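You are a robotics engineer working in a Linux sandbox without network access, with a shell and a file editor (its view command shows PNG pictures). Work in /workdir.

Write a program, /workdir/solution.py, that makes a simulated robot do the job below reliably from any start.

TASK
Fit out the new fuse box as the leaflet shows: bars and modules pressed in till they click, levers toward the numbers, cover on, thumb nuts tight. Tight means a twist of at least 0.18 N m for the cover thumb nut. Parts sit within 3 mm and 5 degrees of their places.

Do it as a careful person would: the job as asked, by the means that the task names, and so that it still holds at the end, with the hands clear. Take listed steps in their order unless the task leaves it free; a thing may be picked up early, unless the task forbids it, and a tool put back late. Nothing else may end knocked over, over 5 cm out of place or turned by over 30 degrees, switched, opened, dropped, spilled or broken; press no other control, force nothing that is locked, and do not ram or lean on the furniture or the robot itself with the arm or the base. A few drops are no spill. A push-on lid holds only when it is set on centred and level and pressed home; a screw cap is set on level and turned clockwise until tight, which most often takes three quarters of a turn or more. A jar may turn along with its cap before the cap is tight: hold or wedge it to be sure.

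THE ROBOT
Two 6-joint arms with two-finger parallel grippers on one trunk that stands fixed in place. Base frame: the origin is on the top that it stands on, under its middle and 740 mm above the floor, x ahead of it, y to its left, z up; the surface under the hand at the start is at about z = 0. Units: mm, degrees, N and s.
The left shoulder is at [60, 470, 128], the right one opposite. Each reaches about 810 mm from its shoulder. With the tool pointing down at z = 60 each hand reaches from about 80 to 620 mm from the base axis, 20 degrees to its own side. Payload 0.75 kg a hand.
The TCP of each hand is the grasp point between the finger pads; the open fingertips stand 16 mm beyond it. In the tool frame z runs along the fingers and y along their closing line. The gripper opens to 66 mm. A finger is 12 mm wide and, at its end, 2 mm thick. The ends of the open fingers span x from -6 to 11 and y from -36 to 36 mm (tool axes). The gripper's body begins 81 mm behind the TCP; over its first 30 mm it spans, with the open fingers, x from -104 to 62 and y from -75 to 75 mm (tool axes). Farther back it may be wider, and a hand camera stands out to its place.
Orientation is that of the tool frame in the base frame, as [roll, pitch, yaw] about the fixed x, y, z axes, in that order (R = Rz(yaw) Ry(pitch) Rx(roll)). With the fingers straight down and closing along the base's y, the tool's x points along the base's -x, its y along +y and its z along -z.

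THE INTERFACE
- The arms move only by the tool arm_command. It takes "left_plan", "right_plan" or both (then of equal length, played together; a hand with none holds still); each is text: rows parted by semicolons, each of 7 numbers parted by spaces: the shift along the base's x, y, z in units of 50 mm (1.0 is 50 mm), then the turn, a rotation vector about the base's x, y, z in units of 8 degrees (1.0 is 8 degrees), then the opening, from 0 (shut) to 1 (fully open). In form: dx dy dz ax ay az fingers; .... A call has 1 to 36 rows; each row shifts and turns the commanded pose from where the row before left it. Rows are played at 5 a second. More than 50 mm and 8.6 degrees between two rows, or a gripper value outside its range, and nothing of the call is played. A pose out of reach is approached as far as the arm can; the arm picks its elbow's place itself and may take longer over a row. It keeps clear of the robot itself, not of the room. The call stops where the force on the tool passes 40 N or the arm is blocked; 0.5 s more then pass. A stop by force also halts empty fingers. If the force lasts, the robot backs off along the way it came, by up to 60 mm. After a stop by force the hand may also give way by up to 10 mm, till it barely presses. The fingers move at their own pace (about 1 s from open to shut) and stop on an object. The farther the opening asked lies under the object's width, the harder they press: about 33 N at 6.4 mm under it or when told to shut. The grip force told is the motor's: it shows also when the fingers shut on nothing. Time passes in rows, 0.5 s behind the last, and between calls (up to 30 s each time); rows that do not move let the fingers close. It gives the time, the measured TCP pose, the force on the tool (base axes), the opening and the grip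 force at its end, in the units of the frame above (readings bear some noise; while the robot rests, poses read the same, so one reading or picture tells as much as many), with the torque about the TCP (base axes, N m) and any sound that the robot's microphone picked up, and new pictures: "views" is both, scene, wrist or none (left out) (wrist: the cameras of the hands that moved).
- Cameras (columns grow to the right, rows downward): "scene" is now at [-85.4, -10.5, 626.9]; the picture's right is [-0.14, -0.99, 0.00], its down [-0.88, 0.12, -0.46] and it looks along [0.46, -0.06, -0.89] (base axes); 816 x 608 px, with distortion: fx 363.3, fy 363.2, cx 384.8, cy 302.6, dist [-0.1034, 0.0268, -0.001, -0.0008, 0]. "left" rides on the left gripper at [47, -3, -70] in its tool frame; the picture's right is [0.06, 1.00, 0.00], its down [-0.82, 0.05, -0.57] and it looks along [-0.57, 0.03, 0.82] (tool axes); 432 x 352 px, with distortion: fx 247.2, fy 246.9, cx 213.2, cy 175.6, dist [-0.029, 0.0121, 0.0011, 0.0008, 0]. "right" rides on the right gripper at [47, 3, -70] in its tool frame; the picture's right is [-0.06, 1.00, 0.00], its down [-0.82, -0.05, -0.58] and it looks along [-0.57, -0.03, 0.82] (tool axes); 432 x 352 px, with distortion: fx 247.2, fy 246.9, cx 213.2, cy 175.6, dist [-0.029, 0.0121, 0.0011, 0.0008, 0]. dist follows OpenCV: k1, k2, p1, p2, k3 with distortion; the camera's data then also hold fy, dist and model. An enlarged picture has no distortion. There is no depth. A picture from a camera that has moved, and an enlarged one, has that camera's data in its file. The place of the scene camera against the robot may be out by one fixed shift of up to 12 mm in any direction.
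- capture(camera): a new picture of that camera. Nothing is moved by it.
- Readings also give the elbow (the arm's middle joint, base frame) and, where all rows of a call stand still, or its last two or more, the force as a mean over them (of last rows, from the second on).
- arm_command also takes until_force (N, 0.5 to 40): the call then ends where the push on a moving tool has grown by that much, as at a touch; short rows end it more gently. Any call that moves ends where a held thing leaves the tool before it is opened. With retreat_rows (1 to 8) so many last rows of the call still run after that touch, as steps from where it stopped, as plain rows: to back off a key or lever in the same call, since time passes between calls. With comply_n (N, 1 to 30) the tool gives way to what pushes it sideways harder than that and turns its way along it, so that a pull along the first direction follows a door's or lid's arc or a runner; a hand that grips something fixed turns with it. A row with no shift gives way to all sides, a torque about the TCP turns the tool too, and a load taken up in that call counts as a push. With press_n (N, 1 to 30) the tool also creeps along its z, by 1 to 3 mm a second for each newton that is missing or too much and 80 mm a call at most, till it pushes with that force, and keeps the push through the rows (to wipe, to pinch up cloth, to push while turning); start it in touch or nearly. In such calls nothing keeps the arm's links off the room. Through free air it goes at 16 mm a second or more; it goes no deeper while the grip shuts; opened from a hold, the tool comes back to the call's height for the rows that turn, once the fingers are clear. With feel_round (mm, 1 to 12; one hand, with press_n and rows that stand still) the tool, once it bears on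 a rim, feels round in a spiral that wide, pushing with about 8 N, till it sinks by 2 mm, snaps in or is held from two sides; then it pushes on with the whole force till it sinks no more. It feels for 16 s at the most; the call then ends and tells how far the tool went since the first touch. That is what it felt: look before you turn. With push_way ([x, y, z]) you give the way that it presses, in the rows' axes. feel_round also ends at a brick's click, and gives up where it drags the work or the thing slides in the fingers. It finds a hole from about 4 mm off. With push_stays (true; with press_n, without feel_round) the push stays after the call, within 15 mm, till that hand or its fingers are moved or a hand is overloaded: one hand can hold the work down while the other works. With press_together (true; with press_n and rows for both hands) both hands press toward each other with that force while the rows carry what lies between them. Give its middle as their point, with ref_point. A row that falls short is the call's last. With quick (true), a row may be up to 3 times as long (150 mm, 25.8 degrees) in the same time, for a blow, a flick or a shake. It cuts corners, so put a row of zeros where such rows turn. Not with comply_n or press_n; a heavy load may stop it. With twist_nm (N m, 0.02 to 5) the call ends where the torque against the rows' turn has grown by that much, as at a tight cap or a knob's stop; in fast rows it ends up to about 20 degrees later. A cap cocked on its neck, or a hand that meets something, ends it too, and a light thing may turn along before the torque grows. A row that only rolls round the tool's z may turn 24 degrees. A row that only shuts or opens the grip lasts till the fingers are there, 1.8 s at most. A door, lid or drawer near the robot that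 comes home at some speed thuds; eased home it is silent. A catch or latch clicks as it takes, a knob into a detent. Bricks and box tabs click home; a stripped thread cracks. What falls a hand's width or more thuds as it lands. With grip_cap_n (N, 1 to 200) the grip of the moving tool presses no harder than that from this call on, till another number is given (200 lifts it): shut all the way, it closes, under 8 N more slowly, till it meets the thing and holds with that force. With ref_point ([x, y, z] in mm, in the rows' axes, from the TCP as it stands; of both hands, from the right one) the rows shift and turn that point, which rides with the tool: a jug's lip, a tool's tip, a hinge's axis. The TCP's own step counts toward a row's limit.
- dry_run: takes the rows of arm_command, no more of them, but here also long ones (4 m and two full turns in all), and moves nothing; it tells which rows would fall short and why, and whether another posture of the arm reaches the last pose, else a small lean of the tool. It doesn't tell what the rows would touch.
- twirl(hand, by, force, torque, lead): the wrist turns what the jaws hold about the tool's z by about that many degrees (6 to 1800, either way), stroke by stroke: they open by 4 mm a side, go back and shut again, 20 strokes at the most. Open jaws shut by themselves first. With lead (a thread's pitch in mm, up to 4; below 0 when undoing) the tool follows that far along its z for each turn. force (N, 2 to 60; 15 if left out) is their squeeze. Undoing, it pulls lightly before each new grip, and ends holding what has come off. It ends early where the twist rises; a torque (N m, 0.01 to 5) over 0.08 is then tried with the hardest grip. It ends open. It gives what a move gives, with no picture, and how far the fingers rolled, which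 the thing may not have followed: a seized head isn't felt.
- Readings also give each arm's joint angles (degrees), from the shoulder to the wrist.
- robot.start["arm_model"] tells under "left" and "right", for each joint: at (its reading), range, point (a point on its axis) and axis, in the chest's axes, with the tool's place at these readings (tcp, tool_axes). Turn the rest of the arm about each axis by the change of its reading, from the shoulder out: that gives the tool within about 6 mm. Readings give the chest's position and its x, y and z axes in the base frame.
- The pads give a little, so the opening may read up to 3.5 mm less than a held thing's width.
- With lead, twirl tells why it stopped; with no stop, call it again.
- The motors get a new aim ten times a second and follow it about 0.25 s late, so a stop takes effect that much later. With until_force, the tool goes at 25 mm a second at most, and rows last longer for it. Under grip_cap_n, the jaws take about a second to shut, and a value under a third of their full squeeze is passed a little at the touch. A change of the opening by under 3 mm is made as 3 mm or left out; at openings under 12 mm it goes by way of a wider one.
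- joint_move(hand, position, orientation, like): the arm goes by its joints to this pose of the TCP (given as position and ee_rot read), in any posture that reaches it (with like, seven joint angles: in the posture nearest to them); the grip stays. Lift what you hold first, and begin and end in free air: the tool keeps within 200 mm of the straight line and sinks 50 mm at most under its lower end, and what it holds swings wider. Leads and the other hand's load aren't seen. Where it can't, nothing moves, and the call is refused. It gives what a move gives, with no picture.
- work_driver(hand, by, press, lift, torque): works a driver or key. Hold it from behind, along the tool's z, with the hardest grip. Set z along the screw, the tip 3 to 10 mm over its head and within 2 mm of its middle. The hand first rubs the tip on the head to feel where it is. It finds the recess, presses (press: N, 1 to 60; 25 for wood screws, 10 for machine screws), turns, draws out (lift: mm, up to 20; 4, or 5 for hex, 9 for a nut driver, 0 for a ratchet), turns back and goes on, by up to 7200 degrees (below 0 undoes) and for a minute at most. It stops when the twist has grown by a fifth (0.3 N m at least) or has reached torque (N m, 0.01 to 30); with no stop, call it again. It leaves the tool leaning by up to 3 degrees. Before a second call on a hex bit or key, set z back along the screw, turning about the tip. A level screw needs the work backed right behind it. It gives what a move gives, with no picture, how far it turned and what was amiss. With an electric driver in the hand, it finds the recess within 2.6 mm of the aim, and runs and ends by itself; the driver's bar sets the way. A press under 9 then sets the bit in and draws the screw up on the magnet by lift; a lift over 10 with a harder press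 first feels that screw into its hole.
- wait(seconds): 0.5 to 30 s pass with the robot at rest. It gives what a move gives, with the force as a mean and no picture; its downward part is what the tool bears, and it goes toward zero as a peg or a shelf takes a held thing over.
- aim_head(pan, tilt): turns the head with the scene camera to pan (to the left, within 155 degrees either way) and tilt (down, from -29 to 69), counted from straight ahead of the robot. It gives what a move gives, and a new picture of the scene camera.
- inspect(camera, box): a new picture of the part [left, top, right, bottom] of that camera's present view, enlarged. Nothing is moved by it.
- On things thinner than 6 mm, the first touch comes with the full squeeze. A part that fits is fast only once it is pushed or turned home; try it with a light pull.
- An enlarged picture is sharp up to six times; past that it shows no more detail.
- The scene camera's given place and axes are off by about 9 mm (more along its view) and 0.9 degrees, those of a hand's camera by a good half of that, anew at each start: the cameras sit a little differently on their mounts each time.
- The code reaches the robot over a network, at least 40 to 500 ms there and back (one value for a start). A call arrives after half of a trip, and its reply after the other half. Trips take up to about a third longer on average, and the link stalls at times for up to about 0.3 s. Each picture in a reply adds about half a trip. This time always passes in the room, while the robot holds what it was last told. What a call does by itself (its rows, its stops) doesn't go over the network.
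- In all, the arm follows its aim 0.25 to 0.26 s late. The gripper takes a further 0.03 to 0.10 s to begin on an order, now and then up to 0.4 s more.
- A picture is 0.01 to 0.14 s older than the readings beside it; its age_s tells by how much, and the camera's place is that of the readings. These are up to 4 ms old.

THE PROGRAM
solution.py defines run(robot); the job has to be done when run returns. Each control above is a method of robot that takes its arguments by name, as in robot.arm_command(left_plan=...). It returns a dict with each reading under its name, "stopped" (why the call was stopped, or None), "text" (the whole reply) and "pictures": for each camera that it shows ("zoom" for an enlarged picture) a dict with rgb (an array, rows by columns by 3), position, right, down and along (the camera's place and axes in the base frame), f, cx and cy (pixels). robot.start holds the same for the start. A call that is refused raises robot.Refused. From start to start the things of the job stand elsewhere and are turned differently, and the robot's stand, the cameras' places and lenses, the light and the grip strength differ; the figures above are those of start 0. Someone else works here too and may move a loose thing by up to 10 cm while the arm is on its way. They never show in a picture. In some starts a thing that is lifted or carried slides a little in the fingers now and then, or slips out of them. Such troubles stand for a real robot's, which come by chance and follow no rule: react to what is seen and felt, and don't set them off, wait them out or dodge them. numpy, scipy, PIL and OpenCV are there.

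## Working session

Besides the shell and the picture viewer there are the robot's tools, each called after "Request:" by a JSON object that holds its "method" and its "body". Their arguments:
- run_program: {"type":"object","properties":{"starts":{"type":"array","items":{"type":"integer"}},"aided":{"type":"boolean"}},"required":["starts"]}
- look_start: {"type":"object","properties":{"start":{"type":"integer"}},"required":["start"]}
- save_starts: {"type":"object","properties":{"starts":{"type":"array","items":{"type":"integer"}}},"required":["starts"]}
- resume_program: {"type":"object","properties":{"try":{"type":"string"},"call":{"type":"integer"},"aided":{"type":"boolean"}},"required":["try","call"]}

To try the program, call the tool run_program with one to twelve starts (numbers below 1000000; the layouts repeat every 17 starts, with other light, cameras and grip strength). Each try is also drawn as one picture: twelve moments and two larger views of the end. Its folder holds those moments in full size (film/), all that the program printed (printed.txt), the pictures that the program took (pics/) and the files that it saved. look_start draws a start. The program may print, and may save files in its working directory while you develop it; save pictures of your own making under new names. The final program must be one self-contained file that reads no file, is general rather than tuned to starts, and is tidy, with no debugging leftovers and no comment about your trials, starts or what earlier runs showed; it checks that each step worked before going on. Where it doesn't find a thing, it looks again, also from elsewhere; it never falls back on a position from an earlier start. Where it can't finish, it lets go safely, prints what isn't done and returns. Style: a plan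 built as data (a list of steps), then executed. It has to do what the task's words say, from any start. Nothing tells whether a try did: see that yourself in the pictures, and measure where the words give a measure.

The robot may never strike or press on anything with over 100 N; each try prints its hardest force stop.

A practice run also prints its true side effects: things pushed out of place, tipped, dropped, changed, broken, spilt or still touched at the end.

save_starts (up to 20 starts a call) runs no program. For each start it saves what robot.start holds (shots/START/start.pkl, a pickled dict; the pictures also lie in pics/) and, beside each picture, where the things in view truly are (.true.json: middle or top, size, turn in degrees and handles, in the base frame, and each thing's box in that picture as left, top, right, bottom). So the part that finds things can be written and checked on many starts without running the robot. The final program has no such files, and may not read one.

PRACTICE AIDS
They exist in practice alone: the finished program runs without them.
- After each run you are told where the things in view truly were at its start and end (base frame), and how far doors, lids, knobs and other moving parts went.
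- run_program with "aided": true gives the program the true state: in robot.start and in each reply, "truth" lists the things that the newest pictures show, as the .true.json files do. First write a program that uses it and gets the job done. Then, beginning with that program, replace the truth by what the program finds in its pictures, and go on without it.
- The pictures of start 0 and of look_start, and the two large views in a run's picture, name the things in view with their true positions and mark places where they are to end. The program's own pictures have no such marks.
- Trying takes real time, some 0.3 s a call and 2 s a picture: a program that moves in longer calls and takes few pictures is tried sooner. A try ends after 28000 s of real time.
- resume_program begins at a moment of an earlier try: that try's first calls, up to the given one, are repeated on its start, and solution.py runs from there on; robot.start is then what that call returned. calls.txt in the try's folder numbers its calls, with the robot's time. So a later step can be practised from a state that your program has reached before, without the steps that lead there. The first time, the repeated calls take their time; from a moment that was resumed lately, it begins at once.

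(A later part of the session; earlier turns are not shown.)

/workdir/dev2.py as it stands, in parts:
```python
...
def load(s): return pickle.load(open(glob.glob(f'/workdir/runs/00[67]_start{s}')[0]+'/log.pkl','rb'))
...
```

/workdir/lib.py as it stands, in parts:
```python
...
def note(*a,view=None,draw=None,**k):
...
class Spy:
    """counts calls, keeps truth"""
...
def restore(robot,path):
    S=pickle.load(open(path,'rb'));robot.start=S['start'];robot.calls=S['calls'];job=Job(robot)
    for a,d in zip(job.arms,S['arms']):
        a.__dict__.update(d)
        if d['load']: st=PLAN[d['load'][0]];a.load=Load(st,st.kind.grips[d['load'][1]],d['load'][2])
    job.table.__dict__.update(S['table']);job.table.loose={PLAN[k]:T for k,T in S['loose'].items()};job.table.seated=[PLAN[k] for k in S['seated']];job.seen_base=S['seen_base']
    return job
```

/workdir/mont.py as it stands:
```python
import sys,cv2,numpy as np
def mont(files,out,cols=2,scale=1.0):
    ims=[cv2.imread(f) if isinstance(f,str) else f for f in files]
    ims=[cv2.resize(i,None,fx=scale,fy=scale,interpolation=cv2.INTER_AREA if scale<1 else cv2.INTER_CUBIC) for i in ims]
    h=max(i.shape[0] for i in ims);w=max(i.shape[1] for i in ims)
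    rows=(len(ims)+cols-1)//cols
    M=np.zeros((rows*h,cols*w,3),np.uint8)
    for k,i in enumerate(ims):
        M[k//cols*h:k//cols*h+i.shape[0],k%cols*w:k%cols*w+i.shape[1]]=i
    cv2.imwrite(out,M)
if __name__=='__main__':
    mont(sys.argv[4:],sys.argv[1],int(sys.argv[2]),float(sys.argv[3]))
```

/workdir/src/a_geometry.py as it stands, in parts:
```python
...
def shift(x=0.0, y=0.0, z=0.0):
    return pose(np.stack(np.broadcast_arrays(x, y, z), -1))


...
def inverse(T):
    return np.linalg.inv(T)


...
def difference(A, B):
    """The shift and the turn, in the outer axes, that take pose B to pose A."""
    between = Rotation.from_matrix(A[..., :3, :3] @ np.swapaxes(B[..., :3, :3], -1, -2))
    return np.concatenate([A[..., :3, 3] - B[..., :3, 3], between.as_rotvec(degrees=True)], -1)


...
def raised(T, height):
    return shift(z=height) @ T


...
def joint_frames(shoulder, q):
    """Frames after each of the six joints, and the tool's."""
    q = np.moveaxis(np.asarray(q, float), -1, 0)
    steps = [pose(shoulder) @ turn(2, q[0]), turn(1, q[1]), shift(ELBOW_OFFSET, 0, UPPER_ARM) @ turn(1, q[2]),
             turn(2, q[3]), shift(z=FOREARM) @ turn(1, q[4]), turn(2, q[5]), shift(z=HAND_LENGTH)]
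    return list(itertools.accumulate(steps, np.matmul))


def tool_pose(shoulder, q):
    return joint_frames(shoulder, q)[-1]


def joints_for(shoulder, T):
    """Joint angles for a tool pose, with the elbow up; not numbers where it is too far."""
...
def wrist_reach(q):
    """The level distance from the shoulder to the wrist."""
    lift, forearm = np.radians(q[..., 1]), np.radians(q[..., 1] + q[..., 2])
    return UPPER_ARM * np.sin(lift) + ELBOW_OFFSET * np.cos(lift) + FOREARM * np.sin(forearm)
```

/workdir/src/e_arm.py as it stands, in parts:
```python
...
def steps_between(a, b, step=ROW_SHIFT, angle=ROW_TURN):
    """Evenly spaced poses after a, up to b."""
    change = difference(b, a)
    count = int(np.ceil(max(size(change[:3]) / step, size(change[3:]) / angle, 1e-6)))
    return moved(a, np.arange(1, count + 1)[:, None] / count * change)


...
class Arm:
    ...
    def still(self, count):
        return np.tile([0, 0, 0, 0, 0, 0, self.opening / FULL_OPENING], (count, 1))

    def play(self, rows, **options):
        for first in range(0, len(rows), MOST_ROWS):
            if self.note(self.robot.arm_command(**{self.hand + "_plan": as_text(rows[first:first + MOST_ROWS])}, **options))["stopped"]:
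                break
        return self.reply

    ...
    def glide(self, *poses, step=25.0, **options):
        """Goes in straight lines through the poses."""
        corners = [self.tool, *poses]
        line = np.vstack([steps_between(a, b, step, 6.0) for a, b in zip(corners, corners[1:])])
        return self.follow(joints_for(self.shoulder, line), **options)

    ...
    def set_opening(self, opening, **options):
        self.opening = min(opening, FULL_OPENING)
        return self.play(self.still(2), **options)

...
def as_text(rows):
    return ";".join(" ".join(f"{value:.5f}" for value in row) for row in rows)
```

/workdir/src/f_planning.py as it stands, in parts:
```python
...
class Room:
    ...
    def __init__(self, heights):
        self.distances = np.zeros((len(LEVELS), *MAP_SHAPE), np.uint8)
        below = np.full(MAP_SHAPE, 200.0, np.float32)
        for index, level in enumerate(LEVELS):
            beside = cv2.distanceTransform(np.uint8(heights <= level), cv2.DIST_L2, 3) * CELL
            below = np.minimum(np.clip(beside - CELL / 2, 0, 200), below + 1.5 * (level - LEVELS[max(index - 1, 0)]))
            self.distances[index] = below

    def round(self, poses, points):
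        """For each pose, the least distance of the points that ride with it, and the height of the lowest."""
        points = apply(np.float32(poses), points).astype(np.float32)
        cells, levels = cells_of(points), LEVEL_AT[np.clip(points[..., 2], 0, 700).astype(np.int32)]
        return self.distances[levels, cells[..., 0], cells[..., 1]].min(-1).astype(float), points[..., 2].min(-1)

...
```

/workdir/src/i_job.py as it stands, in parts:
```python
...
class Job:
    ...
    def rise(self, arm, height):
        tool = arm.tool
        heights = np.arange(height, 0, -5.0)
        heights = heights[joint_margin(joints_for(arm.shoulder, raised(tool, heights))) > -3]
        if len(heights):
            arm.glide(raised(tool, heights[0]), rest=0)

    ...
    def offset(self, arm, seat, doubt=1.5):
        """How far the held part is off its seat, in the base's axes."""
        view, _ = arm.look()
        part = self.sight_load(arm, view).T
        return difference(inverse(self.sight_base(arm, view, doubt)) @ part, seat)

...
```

```bash
cd /workdir
sed -i 's/beside = cv2.distanceTransform(np.uint8(heights <= level), cv2.DIST_L2, 3) \* CELL/beside = np.minimum(cv2.distanceTransform(np.uint8(heights <= level), cv2.DIST_L2, 3), 100) * CELL/' src/f_planning.py
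cat > solution.py <<'EOF'
import sys; sys.path.insert(0,'/workdir')
from lib import *
def run(robot):
    robot=Spy(robot);job=restore(robot,'/workdir/runs/014_start48/state_lined.pkl');arm=job.arms[1];seat=PLAN[4].seat
    def show(tag):
        r=arm.reply;note(tag,job.offset(arm,seat,2),r['right_force'],r['stopped'],[l for l in r['text'].split('\n') if not l.startswith(('left','right','chest','head','time'))])
    show('begin')
    arm.play(arm.still(2),press_n=20,feel_round=5);show('feel')
    arm.play(arm.still(5),press_n=30);show('press')
    arm.set_opening(59);job.rise(arm,40)
    arm.play(arm.still(1),views='both')
EOF
```

```text
(no output)
```

Request:
{"method": "resume_program", "body": {"try": "014_start48", "call": 148}}

```text
start 48: the program ran to its end; ended at 213 s after 8 calls; force stops 0; side effects: none; picture: runs/017_start48/film.png
truly, at the start (base frame, mm): fuse box base middle [263.0, -30.0, 42.0], turned -88.0 degrees; fuse box cover middle [225.0, 258.0, 31.0], turned -84.0 degrees; neutral terminal bar middle [399.0, 320.0, 7.0], turned 138.0 degrees; earth terminal bar middle [405.0, 167.0, 7.0], turned 98.0 degrees; main switch middle [515.0, -284.0, 18.0], turned 0.0 degrees; earth leakage switch middle [399.0, -468.0, 18.0], turned 1.0 degrees; circuit breaker middle [164.0, -336.0, 37.0], turned -74.0 degrees; circuit breaker middle [214.0, -209.0, 37.0], turned -69.0 degrees; circuit breaker middle [244.0, -435.0, 37.0], turned -68.0 degrees; circuit breaker middle [289.0, -325.0, 37.0], turned -108.0 degrees; circuit breaker middle [266.0, -375.0, 37.0], turned -90.0 degrees; blank module middle [422.0, -308.0, 9.0], turned -175.0 degrees; cover thumb nut middle [439.0, 4.0, 9.0], turned 30.0 degrees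; cover thumb nut middle [365.0, 246.0, 9.0], turned 90.0 degrees; fuse box leaflet middle [589.0, -5.0, 133.0], turned -90.0 degrees; stripped gear middle [220.0, -560.0, 10.0], turned -90.0 degrees
truly, at the end (base frame, mm): fuse box base middle [263.0, -30.0, 42.0], turned -88.0 degrees; fuse box cover middle [225.0, 258.0, 31.0], turned -84.0 degrees; neutral terminal bar middle [399.0, 320.0, 7.0], turned 138.0 degrees; earth terminal bar middle [405.0, 167.0, 7.0], turned 98.0 degrees; earth leakage switch middle [399.0, -468.0, 18.0], turned 1.0 degrees; circuit breaker middle [263.0, -18.0, 62.0], turned -89.0 degrees; circuit breaker middle [214.0, -209.0, 37.0], turned -69.0 degrees; circuit breaker middle [244.0, -435.0, 37.0], turned -68.0 degrees; circuit breaker middle [289.0, -325.0, 37.0], turned -108.0 degrees; circuit breaker middle [266.0, -375.0, 37.0], turned -90.0 degrees; blank module middle [422.0, -308.0, 9.0], turned -175.0 degrees; cover thumb nut middle [439.0, 4.0, 9.0], turned 30.0 degrees; cover thumb nut middle [365.0, 246.0, 9.0], turned 90.0 degrees; fuse box leaflet middle [589.0, -5.0, 133.0], turned -90.0 degrees; wing nut middle [380.0, 525.0, 11.0], turned -98.0 degrees; wing nut middle [440.0, 570.0, 11.0], turned -70.0 degrees
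```

```bash
cd /workdir/runs/017_start48; cat log.txt; ls . pics; cd /workdir; python mont.py view/a.png 2 0.75 runs/017_start48/n0002.jpg runs/017_start48/n0005.jpg runs/017_start48/n0008.jpg $(ls runs/017_start48/pics/*right.png | tail -1)
```

```text
1 c149 t202 load 0.41 44.10 [ 0.1  0.1 -0.  -0.   0.1  0.2]
2 c149 t202 base 0.54 [ 0.1 -0.4  0.2 -0.   0.   0. ]
3 c149 t202 begin [ 3.6 -1.1 11.9  0.2 -0.6 -0.5] [1.8, 3.5, -1.4] None []
4 c151 t207 load 0.42 44.10 [ 1.  -0.  -0.2 -0.   1.   0.1]
5 c151 t207 base 0.52 [-0.   0.2 -0.4  0.  -0.1 -0. ]
6 c151 t207 feel [-0.4  0.1  0.5  0.7 -1.  -0.9] [1.0, 0.9, 5.8] stopped in row 2 (right hand): it sank and bears again, or is held from two sides; the commanded pose is now the measured one ['the right tool went since the first touch: [0.0, 2.3, -4.9]', 'heard: snap', 'stopped in row 2 (right hand): it sank and bears again, or is held from two sides; the commanded pose is now the measured one']
7 c153 t209 load 0.42 44.50 [ 6.   1.1 -1.3 -1.2  6.1  0.3]
8 c153 t209 base 0.53 [-0.   0.4 -0.1  0.   0.3  0.1]
9 c153 t209 press [-0.1 -0.   1.   0.9 -4.9 -1.5] [-5.1, -9.5, 23.3] None []
.:
calls.txt
film
film.png
log.txt
n0001.jpg
n0001.pkl
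n0002.jpg
n0002.pkl
n0004.jpg
n0004.pkl
n0005.jpg
n0005.pkl
n0007.jpg
n0007.pkl
n0008.jpg
n0008.pkl
pics
printed.txt
replies.txt
solution.py

pics:
175_zoom.json
175_zoom.png
176_zoom.json
176_zoom.png
178_zoom.json
178_zoom.png
180_zoom.json
180_zoom.png
184_right.json
184_right.png
184_scene.json
184_scene.png
```

View /workdir/view/a.png

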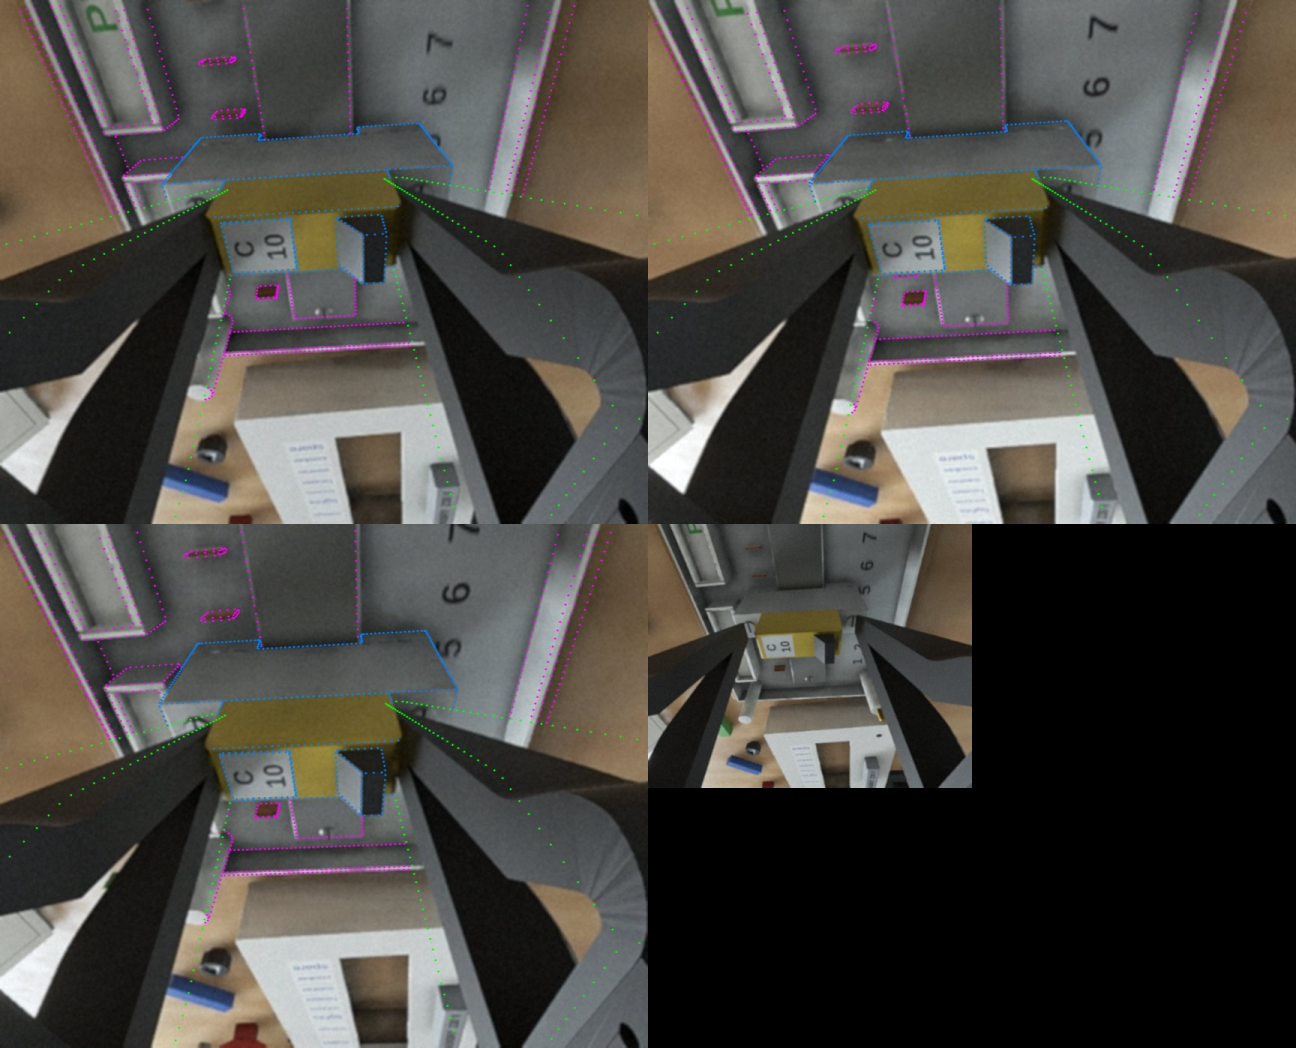

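```bash
cd /workdir; cat > solution.py <<'EOF'
import sys; sys.path.insert(0,'/workdir')
from lib import *
def run(robot):
    robot=Spy(robot);job=restore(robot,'/workdir/runs/014_start48/state_lined.pkl');arm=job.arms[1];seat=PLAN[4].seat
    def show(tag):
        r=arm.reply;note(tag,job.offset(arm,seat,2),r['right_force'],r['stopped'],[l for l in r['text'].split('\n') if not l.startswith(('left','right','chest','head','time','stopped'))])
        note([t for t in robot.capture(camera='right')['truth'] if t['name'] in('circuit breaker','fuse box base')])
    arm.play(arm.still(2),press_n=20,feel_round=5);show('feel')
    arm.set_opening(59);arm.load.in_hand=inverse(arm.tool)@job.seen_base@seat
    note([t for t in robot.capture(camera='right')['truth'] if t['name'] in('circuit breaker','fuse box base')])
    arm.set_opening(0);show('regrip')
    for k in range(5):
        arm.play(np.array([[0,0,0.06,0,0,0,0],[0]*7,[0]*7]));show('pull')
EOF
```

```text
(no output)
```

Request:
{"method": "resume_program", "body": {"try": "014_start48", "call": 148, "aided": true}}

```text
start 48: the program ran to its end; ended at 222 s after 23 calls; force stops 0; side effects: unit lights is still touched; picture: runs/018_start48/film.png
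truly, at the start (base frame, mm): fuse box base middle [263.0, -30.0, 42.0], turned -88.0 degrees; fuse box cover middle [225.0, 258.0, 31.0], turned -84.0 degrees; neutral terminal bar middle [399.0, 320.0, 7.0], turned 138.0 degrees; earth terminal bar middle [405.0, 167.0, 7.0], turned 98.0 degrees; main switch middle [515.0, -284.0, 18.0], turned 0.0 degrees; earth leakage switch middle [399.0, -468.0, 18.0], turned 1.0 degrees; circuit breaker middle [164.0, -336.0, 37.0], turned -74.0 degrees; circuit breaker middle [214.0, -209.0, 37.0], turned -69.0 degrees; circuit breaker middle [244.0, -435.0, 37.0], turned -68.0 degrees; circuit breaker middle [289.0, -325.0, 37.0], turned -108.0 degrees; circuit breaker middle [266.0, -375.0, 37.0], turned -90.0 degrees; blank module middle [422.0, -308.0, 9.0], turned -175.0 degrees; cover thumb nut middle [439.0, 4.0, 9.0], turned 30.0 degrees; cover thumb nut middle [365.0, 246.0, 9.0], turned 90.0 degrees; fuse box leaflet middle [589.0, -5.0, 133.0], turned -90.0 degrees; stripped gear middle [220.0, -560.0, 10.0], turned -90.0 degrees
truly, at the end (base frame, mm): fuse box base middle [262.0, -32.0, 42.0], turned -88.0 degrees; fuse box cover middle [225.0, 258.0, 31.0], turned -84.0 degrees; neutral terminal bar middle [399.0, 320.0, 7.0], turned 138.0 degrees; earth terminal bar middle [405.0, 167.0, 7.0], turned 98.0 degrees; earth leakage switch middle [399.0, -468.0, 18.0], turned 1.0 degrees; circuit breaker middle [262.0, -24.0, 63.0], turned -88.0 degrees; circuit breaker middle [214.0, -209.0, 37.0], turned -69.0 degrees; circuit breaker middle [244.0, -435.0, 37.0], turned -68.0 degrees; circuit breaker middle [289.0, -325.0, 37.0], turned -108.0 degrees; circuit breaker middle [266.0, -375.0, 37.0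], turned -90.0 degrees; blank module middle [422.0, -308.0, 9.0], turned -175.0 degrees; cover thumb nut middle [365.0, 246.0, 9.0], turned 90.0 degrees; fuse box leaflet middle [589.0, -5.0, 133.0], turned -90.0 degrees; wing nut middle [380.0, 525.0, 11.0], turned -98.0 degrees; wing nut middle [440.0, 570.0, 11.0], turned -70.0 degrees; wing nut middle [440.0, 495.0, 11.0], turned -86.0 degrees
```

```bash
cd /workdir/runs/018_start48; cut -c1-700 log.txt
```

```text
1 c150 t210 load 0.44 44.10 [ 1.4 -0.1 -0.5  0.2  1.3  0.1]
2 c150 t210 base 0.54 [ 0.  -0.3 -0.  -0.  -0.1 -0. ]
3 c150 t210 feel [-0.4 -0.   0.4  0.5 -0.3 -0.5] [1.3, -0.8, 6.6] stopped in row 2 (right hand): it sank and bears again, or is held from two sides; the commanded pose is now the measured one ['the right tool went since the first touch: [0.1, 1.5, -5.1]', 'heard: snap']
4 c151 t210 [{'name': 'fuse box base', 'centre': [263.0, -30.0, 42.0], 'size': [270.0, 196.0, 83.0], 'yaw': -88.0, 'tilt': 0, 'foot_top_z': [0.0, 83.0]}, {'name': 'circuit breaker', 'centre': [263.0, -21.0, 61.0], 'size': [17.0, 81.0, 74.0], 'yaw': -88.0, 'tilt': 0, 'foot_top_z': [24.0, 98.0]}, {'name': 'circuit breaker', 'centre': [214.0, -209.0, 37.0], 'size': [17.0, 81.0, 74.0], 'yaw': -69.0, 'tilt': 0, 'foot_top_z': [0.0, 74.0]}, {'name': 'circuit breaker', 'centre': [244.0, -435.0, 37.0], 'size': [17.0, 81.0, 74.0], 'yaw': -68.0, 'tilt': 0, 'foot_top_z': [0.0, 74.0]}, {'name': 'circuit breaker', 'centre': [289.0, -325.0, 37.0], 'size': [17.0, 81.0, 74.0], 'yaw': -108.0, 'tilt': 0, 'foot
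5 c153 t212 [{'name': 'fuse box base', 'centre': [263.0, -30.0, 42.0], 'size': [270.0, 196.0, 83.0], 'yaw': -88.0, 'tilt': 0, 'foot_top_z': [0.0, 83.0]}, {'name': 'circuit breaker', 'centre': [263.0, -21.0, 61.0], 'size': [17.0, 81.0, 74.0], 'yaw': -88.0, 'tilt': 0, 'foot_top_z': [24.0, 98.0]}, {'name': 'circuit breaker', 'centre': [214.0, -209.0, 37.0], 'size': [17.0, 81.0, 74.0], 'yaw': -69.0, 'tilt': 0, 'foot_top_z': [0.0, 74.0]}, {'name': 'circuit breaker', 'centre': [244.0, -435.0, 37.0], 'size': [17.0, 81.0, 74.0], 'yaw': -68.0, 'tilt': 0, 'foot_top_z': [0.0, 74.0]}, {'name': 'circuit breaker', 'centre': [289.0, -325.0, 37.0], 'size': [17.0, 81.0, 74.0], 'yaw': -108.0, 'tilt': 0, 'foot
6 c155 t214 load 0.44 44.10 [-1.5 -0.5 -1.5  0.3  0.4  0.4]
7 c155 t214 base 0.53 [ 0.1  0.1 -0.   0.   0.  -0. ]
8 c155 t214 regrip [-0.4 -0.2  0.4  0.4 -0.4 -0.4] [1.2, 2.8, 2.6] None []
9 c156 t214 [{'name': 'fuse box base', 'centre': [263.0, -30.0, 42.0], 'size': [270.0, 196.0, 83.0], 'yaw': -88.0, 'tilt': 0, 'foot_top_z': [0.0, 83.0]}, {'name': 'circuit breaker', 'centre': [263.0, -21.0, 61.0], 'size': [17.0, 81.0, 74.0], 'yaw': -88.0, 'tilt': 0, 'foot_top_z': [24.0, 98.0]}, {'name': 'circuit breaker', 'centre': [214.0, -209.0, 37.0], 'size': [17.0, 81.0, 74.0], 'yaw': -69.0, 'tilt': 0, 'foot_top_z': [0.0, 74.0]}, {'name': 'circuit breaker', 'centre': [244.0, -435.0, 37.0], 'size': [17.0, 81.0, 74.0], 'yaw': -68.0, 'tilt': 0, 'foot_top_z': [0.0, 74.0]}, {'name': 'circuit breaker', 'centre': [289.0, -325.0, 37.0], 'size': [17.0, 81.0, 74.0], 'yaw': -108.0, 'tilt': 0, 'foot
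10 c158 t215 load 0.44 44.10 [ 0.  -0.1  0.   0.1  0.   0. ]
11 c158 t215 base 0.53 [ 0.1 -0.1  0.   0.   0.   0. ]
12 c158 t215 pull [-0.4 -0.1  0.4  0.5 -0.4 -0.5] [1.4, 3.0, -3.8] None []
13 c159 t215 [{'name': 'fuse box base', 'centre': [263.0, -30.0, 42.0], 'size': [270.0, 196.0, 83.0], 'yaw': -88.0, 'tilt': 0, 'foot_top_z': [0.0, 83.0]}, {'name': 'circuit breaker', 'centre': [263.0, -21.0, 61.0], 'size': [17.0, 81.0, 74.0], 'yaw': -88.0, 'tilt': 0, 'foot_top_z': [24.0, 98.0]}, {'name': 'circuit breaker', 'centre': [214.0, -209.0, 37.0], 'size': [17.0, 81.0, 74.0], 'yaw': -69.0, 'tilt': 0, 'foot_top_z': [0.0, 74.0]}, {'name': 'circuit breaker', 'centre': [244.0, -435.0, 37.0], 'size': [17.0, 81.0, 74.0], 'yaw': -68.0, 'tilt': 0, 'foot_top_z': [0.0, 74.0]}, {'name': 'circuit breaker', 'centre': [289.0, -325.0, 37.0], 'size': [17.0, 81.0, 74.0], 'yaw': -108.0, 'tilt': 0, 'foo
14 c161 t217 load 0.44 44.10 [ 0.  -0.1  0.   0.1  0.   0. ]
15 c161 t217 base 0.53 [ 0.  0. -0. -0. -0. -0.]
16 c161 t217 pull [-0.4 -0.   0.4  0.6 -0.4 -0.5] [1.6, 3.9, -9.4] None []
17 c162 t217 [{'name': 'fuse box base', 'centre': [263.0, -30.0, 42.0], 'size': [270.0, 196.0, 83.0], 'yaw': -88.0, 'tilt': 0, 'foot_top_z': [0.0, 83.0]}, {'name': 'circuit breaker', 'centre': [263.0, -21.0, 61.0], 'size': [17.0, 81.0, 74.0], 'yaw': -88.0, 'tilt': 0, 'foot_top_z': [24.0, 98.0]}, {'name': 'circuit breaker', 'centre': [214.0, -209.0, 37.0], 'size': [17.0, 81.0, 74.0], 'yaw': -69.0, 'tilt': 0, 'foot_top_z': [0.0, 74.0]}, {'name': 'circuit breaker', 'centre': [244.0, -435.0, 37.0], 'size': [17.0, 81.0, 74.0], 'yaw': -68.0, 'tilt': 0, 'foot_top_z': [0.0, 74.0]}, {'name': 'circuit breaker', 'centre': [289.0, -325.0, 37.0], 'size': [17.0, 81.0, 74.0], 'yaw': -108.0, 'tilt': 0, 'foo
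18 c164 t218 load 0.44 44.10 [-1.3 -0.1  0.1  0.2 -1.3 -0.1]
19 c164 t218 base 0.52 [-0.2 -0.3 -0.1 -0.   0.   0. ]
20 c164 t218 pull [-0.2 -0.1  0.6  0.6  0.6 -0.4] [0.9, 3.1, -10.7] None []
21 c165 t218 [{'name': 'fuse box base', 'centre': [263.0, -31.0, 42.0], 'size': [270.0, 196.0, 83.0], 'yaw': -88.0, 'tilt': 0, 'foot_top_z': [0.0, 83.0]}, {'name': 'circuit breaker', 'centre': [262.0, -22.0, 61.0], 'size': [17.0, 81.0, 74.0], 'yaw': -88.0, 'tilt': 1, 'foot_top_z': [24.0, 98.0]}, {'name': 'circuit breaker', 'centre': [214.0, -209.0, 37.0], 'size': [17.0, 81.0, 74.0], 'yaw': -69.0, 'tilt': 0, 'foot_top_z': [0.0, 74.0]}, {'name': 'circuit breaker', 'centre': [244.0, -435.0, 37.0], 'size': [17.0, 81.0, 74.0], 'yaw': -68.0, 'tilt': 0, 'foot_top_z': [0.0, 74.0]}, {'name': 'circuit breaker', 'centre': [289.0, -325.0, 37.0], 'size': [17.0, 81.0, 74.0], 'yaw': -108.0, 'tilt': 0, 'foo
22 c167 t220 load 0.43 44.10 [-0.1 -0.1  0.   0.  -0.1  0.1]
23 c167 t220 base 0.55 [-0.2 -0.5  0.1  0.   0.   0. ]
24 c167 t220 pull [ 0.3 -0.   1.6  0.5  0.4 -0.5] [0.8, 1.9, -10.8] None []
25 c168 t220 [{'name': 'fuse box base', 'centre': [262.0, -31.0, 42.0], 'size': [270.0, 196.0, 83.0], 'yaw': -88.0, 'tilt': 0, 'foot_top_z': [0.0, 83.0]}, {'name': 'circuit breaker', 'centre': [262.0, -23.0, 62.0], 'size': [17.0, 81.0, 74.0], 'yaw': -88.0, 'tilt': 1, 'foot_top_z': [25.0, 100.0]}, {'name': 'circuit breaker', 'centre': [214.0, -209.0, 37.0], 'size': [17.0, 81.0, 74.0], 'yaw': -69.0, 'tilt': 0, 'foot_top_z': [0.0, 74.0]}, {'name': 'circuit breaker', 'centre': [244.0, -435.0, 37.0], 'size': [17.0, 81.0, 74.0], 'yaw': -68.0, 'tilt': 0, 'foot_top_z': [0.0, 74.0]}, {'name': 'circuit breaker', 'centre': [289.0, -325.0, 37.0], 'size': [17.0, 81.0, 74.0], 'yaw': -108.0, 'tilt': 0, 'fo
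26 c170 t222 load 0.44 44.10 [-0.1  0.1 -0.1 -0.1 -0.1 -0. ]
27 c170 t222 base 0.54 [-0.5 -0.7  0.1  0.  -0.   0. ]
28 c170 t222 pull [ 0.5 -0.1  2.6  0.3  0.2 -0.4] [0.6, 1.0, -12.2] None []
29 c171 t222 [{'name': 'fuse box base', 'centre': [262.0, -32.0, 42.0], 'size': [270.0, 196.0, 83.0], 'yaw': -88.0, 'tilt': 0, 'foot_top_z': [0.0, 83.0]}, {'name': 'circuit breaker', 'centre': [262.0, -24.0, 63.0], 'size': [17.0, 81.0, 74.0], 'yaw': -88.0, 'tilt': 1, 'foot_top_z': [26.0, 100.0]}, {'name': 'circuit breaker', 'centre': [214.0, -209.0, 37.0], 'size': [17.0, 81.0, 74.0], 'yaw': -69.0, 'tilt': 0, 'foot_top_z': [0.0, 74.0]}, {'name': 'circuit breaker', 'centre': [244.0, -435.0, 37.0], 'size': [17.0, 81.0, 74.0], 'yaw': -68.0, 'tilt': 0, 'foot_top_z': [0.0, 74.0]}, {'name': 'circuit breaker', 'centre': [289.0, -325.0, 37.0], 'size': [17.0, 81.0, 74.0], 'yaw': -108.0, 'tilt': 0, 'fo
```

```bash
cd /workdir
cat > solution.py <<'EOF'
import sys; sys.path.insert(0,'/workdir')
from lib import *
def extra(r): return [l for l in r['text'].split('\n') if not l.startswith(('left','right','chest','head','time','stopped'))]
def run(robot):
    robot=Spy(robot);job=restore(robot,'/workdir/runs/014_start48/state_lined.pkl');arm=job.arms[1];seat=PLAN[4].seat
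    def show(tag):
        r=arm.reply;note('>>',tag,job.offset(arm,seat,2),'q',np.round(arm.joints,2).tolist(),r['right_force'],r['right_moment'],r['stopped'],extra(r))
    for k in range(3):
        goal=job.seen_base@shift(z=13)@seat@inverse(arm.load.in_hand)
        arm.glide(raised(goal,8),goal,rest=1);show('line')
    for k in range(12):
        arm.play(np.array([[0,0,-0.06,0,0,0,0],[0]*7,[0]*7]));show('down%d'%(3*k+3))
EOF
```

```text
(no output)
```

Request:
{"method": "resume_program", "body": {"try": "014_start48", "call": 148}}

```text
start 48: the program ran to its end; ended at 224 s after 30 calls; force stops 0; side effects: unit lights is still touched; picture: runs/019_start48/film.png
truly, at the start (base frame, mm): fuse box base middle [263.0, -30.0, 42.0], turned -88.0 degrees; fuse box cover middle [225.0, 258.0, 31.0], turned -84.0 degrees; neutral terminal bar middle [399.0, 320.0, 7.0], turned 138.0 degrees; earth terminal bar middle [405.0, 167.0, 7.0], turned 98.0 degrees; main switch middle [515.0, -284.0, 18.0], turned 0.0 degrees; earth leakage switch middle [399.0, -468.0, 18.0], turned 1.0 degrees; circuit breaker middle [164.0, -336.0, 37.0], turned -74.0 degrees; circuit breaker middle [214.0, -209.0, 37.0], turned -69.0 degrees; circuit breaker middle [244.0, -435.0, 37.0], turned -68.0 degrees; circuit breaker middle [289.0, -325.0, 37.0], turned -108.0 degrees; circuit breaker middle [266.0, -375.0, 37.0], turned -90.0 degrees; blank module middle [422.0, -308.0, 9.0], turned -175.0 degrees; cover thumb nut middle [439.0, 4.0, 9.0], turned 30.0 degrees; cover thumb nut middle [365.0, 246.0, 9.0], turned 90.0 degrees; fuse box leaflet middle [589.0, -5.0, 133.0], turned -90.0 degrees; stripped gear middle [220.0, -560.0, 10.0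], turned -90.0 degrees
truly, at the end (base frame, mm): fuse box base middle [263.0, -30.0, 42.0], turned -88.0 degrees; fuse box cover middle [225.0, 258.0, 31.0], turned -84.0 degrees; neutral terminal bar middle [399.0, 320.0, 7.0], turned 138.0 degrees; earth terminal bar middle [405.0, 167.0, 7.0], turned 98.0 degrees; earth leakage switch middle [399.0, -468.0, 18.0], turned 1.0 degrees; circuit breaker middle [262.0, -17.0, 62.0], turned -87.0 degrees; circuit breaker middle [214.0, -209.0, 37.0], turned -69.0 degrees; circuit breaker middle [244.0, -435.0, 37.0], turned -68.0 degrees; circuit breaker middle [289.0, -325.0, 37.0], turned -108.0 degrees; circuit breaker middle [266.0, -375.0, 37.0], turned -90.0 degrees; blank module middle [422.0, -308.0, 9.0], turned -175.0 degrees; cover thumb nut middle [365.0, 246.0, 9.0], turned 90.0 degrees; fuse box leaflet middle [589.0, -5.0, 133.0], turned -90.0 degrees; wing nut middle [380.0, 525.0, 11.0], turned -98.0 degrees; wing nut middle [440.0, 570.0, 11.0], turned -70.0 degrees; wing nut middle [440.0, 495.0, 11.0], turned -86.0 degrees
```

```bash
cd /workdir/runs/019_start48; grep '>>' log.txt | cut -c1-300
```

```text
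3 c150 t203 >> line [ 3.1 -1.7  9.9  0.  -0.3 -0.4] q [65.34, 28.56, 73.74, 1.01, 77.53, -26.45] [0.2, 2.2, -0.4] [-0.04, -0.01, -0.01] None []
6 c152 t205 >> line [ 3.8 -2.3  9.8 -0.1 -0.4  0.2] q [65.28, 28.57, 73.82, 1.16, 77.63, -27.04] [-0.3, -0.8, 2.4] [0.05, -0.06, -0.05] None []
9 c154 t206 >> line [ 3.9 -2.6  9.9 -0.2 -0.4 -0. ] q [65.26, 28.55, 73.85, 1.24, 77.66, -26.78] [0.4, -0.1, 2.4] [0.02, -0.17, -0.03] None []
12 c156 t208 >> down3 [ 3.9 -2.6  9.9 -0.2 -0.4 -0. ] q [65.26, 28.55, 73.85, 1.24, 77.66, -26.88] [-2.4, -2.5, 5.6] [-0.1, -0.15, -0.06] None []
15 c158 t209 >> down6 [ 3.  -2.1  9.8  0.  -0.2 -0.3] q [65.24, 28.54, 73.9, 1.38, 77.36, -26.63] [-2.4, -1.3, 11.3] [-0.3, -0.26, -0.13] None []
18 c160 t211 >> down9 [ 2.6 -2.   9.6  0.4 -0.8 -0.6] q [65.33, 28.44, 74.1, 1.32, 76.89, -26.33] [-2.2, -1.6, 14.5] [-0.38, -0.29, -0.19] None []
21 c162 t212 >> down12 [ 2.6 -1.9  9.4  0.7 -1.7 -0.7] q [65.41, 28.32, 74.4, 1.37, 76.39, -26.37] [-2.2, -2.9, 15.6] [-0.43, -0.23, -0.17] None []
24 c164 t214 >> down15 [ 2.7 -1.9  9.4  0.9 -1.8 -0.7] q [65.38, 28.21, 74.61, 1.46, 76.11, -26.41] [-4.0, -4.9, 17.4] [-0.4, -0.21, -0.16] None []
27 c166 t215 >> down18 [ 2.6 -1.8  9.2  1.5 -4.1 -0.5] q [65.55, 28.17, 74.75, 1.5, 75.47, -26.35] [-3.0, -1.8, 19.1] [-0.39, -0.22, -0.12] None []
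30 c168 t216 >> down21 [ 2.6 -1.7  9.1  2.1 -6.1 -0.5] q [65.75, 28.09, 75.02, 1.41, 74.79, -26.32] [-2.5, -0.7, 20.3] [-0.38, -0.29, -0.13] None []
33 c170 t218 >> down24 [ 2.6 -1.5  9.   2.5 -7.  -0.5] q [65.82, 28.15, 75.05, 1.41, 74.48, -26.35] [-2.5, -2.1, 19.5] [-0.33, -0.33, -0.1] None []
36 c172 t219 >> down27 [ 2.7 -1.6  8.8  2.9 -9.   0.1] q [65.97, 28.21, 75.07, 1.35, 74.05, -26.27] [-2.4, -1.3, 22.7] [-0.33, -0.36, -0.09] None []
39 c174 t221 >> down30 [  3.1  -1.8   8.6   3.5 -11.8   0.7] q [66.21, 28.15, 75.4, 1.31, 73.2, -26.31] [-3.6, 1.4, 22.0] [-0.28, -0.41, -0.04] None []
42 c176 t222 >> down33 [  3.2  -1.4   8.5   4.  -13.4   1.1] q [66.24, 28.23, 75.5, 1.38, 72.71, -26.59] [-3.6, 1.6, 25.5] [-0.31, -0.53, -0.07] None []
45 c178 t224 >> down36 [  2.    1.6   1.6   2.3 -10.    0.4] q [65.73, 28.85, 75.87, 1.34, 72.12, -27.2] [1.1, 2.8, 22.9] [-0.09, 0.35, 0.19] None []
```

```bash
cd /workdir; ls shots/0 shots/0/pics; python mont.py view/a.png 1 1.3 shots/0/pics/*scene.png
```

```text
shots/0:
pics
start.pkl

shots/0/pics:
000_left.json
000_left.png
000_left.true.json
000_right.json
000_right.png
000_right.true.json
000_scene.json
000_scene.png
000_scene.true.json
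```

View /workdir/view/a.png

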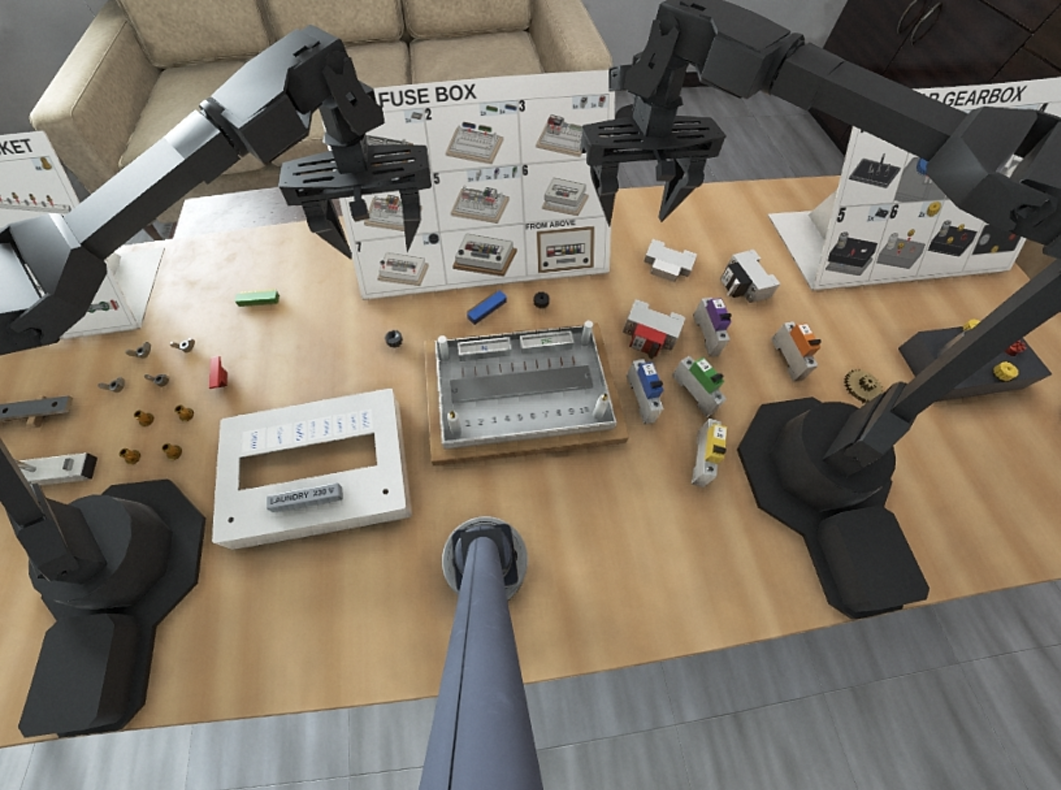

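```bash
cd /workdir; cat > solution.py <<'EOF'
import sys; sys.path.insert(0,'/workdir')
from lib import *
def run(robot):
    a=Arm(robot,'left');log=[];T0=shift(340,150,200)@DOWN
    a.reply=robot.joint_move(hand='left',position=[340,150,200],orientation=[180,0,180],like=list(a.reply['left_joint angles']));print(a.reply['text'][-400:]);aim=[T0]
    def go(T,tag,rest=1,**k):
        P=np.vstack([aim[0][None],steps_between(aim[0],T,30)]);aim[0]=P[-1]
        rows=np.c_[difference(P[1:],P[:-1])/(50,50,50,8,8,8),np.zeros(len(P)-1)]
        a.reply=r=robot.arm_command(left_plan=as_text(np.vstack([rows,np.zeros((rest,7))])),**k)
        log.append(dict(tag=tag,aim=T,read=a.read_pose,force=r.get('left_mean force',r['left_force']),moment=r['left_moment'],stopped=r['stopped']))
    for (x,y,z) in ((400,215,0),(315,280,0),(234,-20,30)):
        P=shift(x,y,z+16)@DOWN;go(raised(P,150),'over')
        q=joints_for(a.shoulder,raised(P,120))
        for k in range(12):
            s=np.array([(-1)**k,(-1)**k,(-1)**(k+k//4),(-1)**k,(-1)**(k+k//2),(-1)**k])
            go(tool_pose(a.shoulder,q+s*2.5),'free')
        go(raised(P,30),'near')
        for d in range(20,-26,-4): go(raised(P,d),'down%d'%d,3)
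        go(raised(P,150),'up')
    pickle.dump(log,open('st.pkl','wb'))
EOF
cat > f3.py <<'EOF'
from lib import *
def torques(h,q,f,m):
    F=joint_frames(SHOULDERS[h],q);p=F[-1][:3,3];ax=[2,1,1,2,1,2]
    return np.array([F[j][:3,ax[j]]@(np.cross((p-F[j][:3,3])/1000,f)+m) for j in range(6)])
log=pickle.load(open(sys.argv[1]+'/st.pkl','rb'));S=SHOULDERS['left'];last=0
for l in log:
    c,q=joints_for(S,l['aim']),joints_for(S,l['read'])
    print('%-7s r%.0f'%(l['tag'],wrist_reach(q)),'dq',np.round(q-last,1),'lead',c-q,*(('dp',np.round(difference(l['aim'],l['read'])[:3],1),'F',np.round(l['force'],1),'tau',np.round(torques('left',q,np.array(l['force']),np.array(l['moment']))[[1,2,4]],1)) if l['tag']!='free' else ()),l['stopped'] or '');last=q
EOF
```

```text
(no output)
```

Request:
{"method": "run_program", "body": {"starts": [17]}}

```text
start 17: the program ran to its end; ended at 120 s after 82 calls; force stops 1, the hardest at 45 N; side effects: none; picture: runs/020_start17/film.png
truly, at the start (base frame, mm): fuse box base middle [234.0, -80.0, 42.0], turned -91.0 degrees; fuse box cover middle [150.0, 215.0, 31.0], turned -86.0 degrees; neutral terminal bar middle [395.0, -48.0, 7.0], turned 124.0 degrees; earth terminal bar middle [473.0, 334.0, 7.0], turned 86.0 degrees; main switch middle [304.0, -294.0, 18.0], turned 148.0 degrees; earth leakage switch middle [391.0, -489.0, 18.0], turned 101.0 degrees; circuit breaker middle [97.0, -312.0, 37.0], turned -114.0 degrees; circuit breaker middle [200.0, -252.0, 37.0], turned -87.0 degrees; circuit breaker middle [236.0, -506.0, 37.0], turned -88.0 degrees; circuit breaker middle [197.0, -334.0, 37.0], turned -69.0 degrees; circuit breaker middle [297.0, -389.0, 37.0], turned -91.0 degrees; blank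 module middle [450.0, -374.0, 9.0], turned 148.0 degrees; cover thumb nut middle [350.0, 102.0, 9.0], turned 132.0 degrees; cover thumb nut middle [393.0, -138.0, 9.0], turned 147.0 degrees; fuse box leaflet middle [539.0, -55.0, 133.0], turned -90.0 degrees; line cleat middle [320.0, 375.0, 13.0], turned -84.0 degrees
truly, at the end (base frame, mm): fuse box base middle [234.0, -80.0, 42.0], turned -91.0 degrees; fuse box cover middle [150.0, 215.0, 31.0], turned -86.0 degrees; neutral terminal bar middle [395.0, -48.0, 7.0], turned 124.0 degrees; earth terminal bar middle [473.0, 334.0, 7.0], turned 86.0 degrees; main switch middle [304.0, -294.0, 18.0], turned 148.0 degrees; earth leakage switch middle [391.0, -489.0, 18.0], turned 101.0 degrees; circuit breaker middle [97.0, -312.0, 37.0], turned -114.0 degrees; circuit breaker middle [200.0, -252.0, 37.0], turned -87.0 degrees; circuit breaker middle [236.0, -506.0, 37.0], turned -88.0 degrees; circuit breaker middle [197.0, -334.0, 37.0], turned -69.0 degrees; circuit breaker middle [297.0, -389.0, 37.0], turned -91.0 degrees; blank module middle [450.0, -374.0, 9.0], turned 148.0 degrees; cover thumb nut middle [350.0, 102.0, 9.0], turned 132.0 degrees; cover thumb nut middle [393.0, -138.0, 9.0], turned 147.0 degrees; fuse box leaflet middle [539.0, -55.0, 133.0], turned -90.0 degrees; stripped gear middle [170.0, -610.0, 10.0], turned -90.0 degrees
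 [387.2, -340.7, 255.0]
right_ee_rot: [-179.6, -0.7, -179.8]
right_force: [1.0, -0.1, 0.5]
right_moment: [-0.01, 0.02, -0.01]
right_gripper_width: 66.1
right_finger_force: 0.0
right_joint angles: [21.6, -0.7, 0.0, 85.7, -0.1, 95.8, 21.4]
right_elbow: [111.8, -449.0, 429.1]
chest position: [0.1, 0.0, 127.8]
chest axes: [[1.0, 0.0, 0.0], [0.0, 1.0, 0.0], [0.0, 0.0, 1.0]]
head pan, tilt: [-5.9, 68.8]
```

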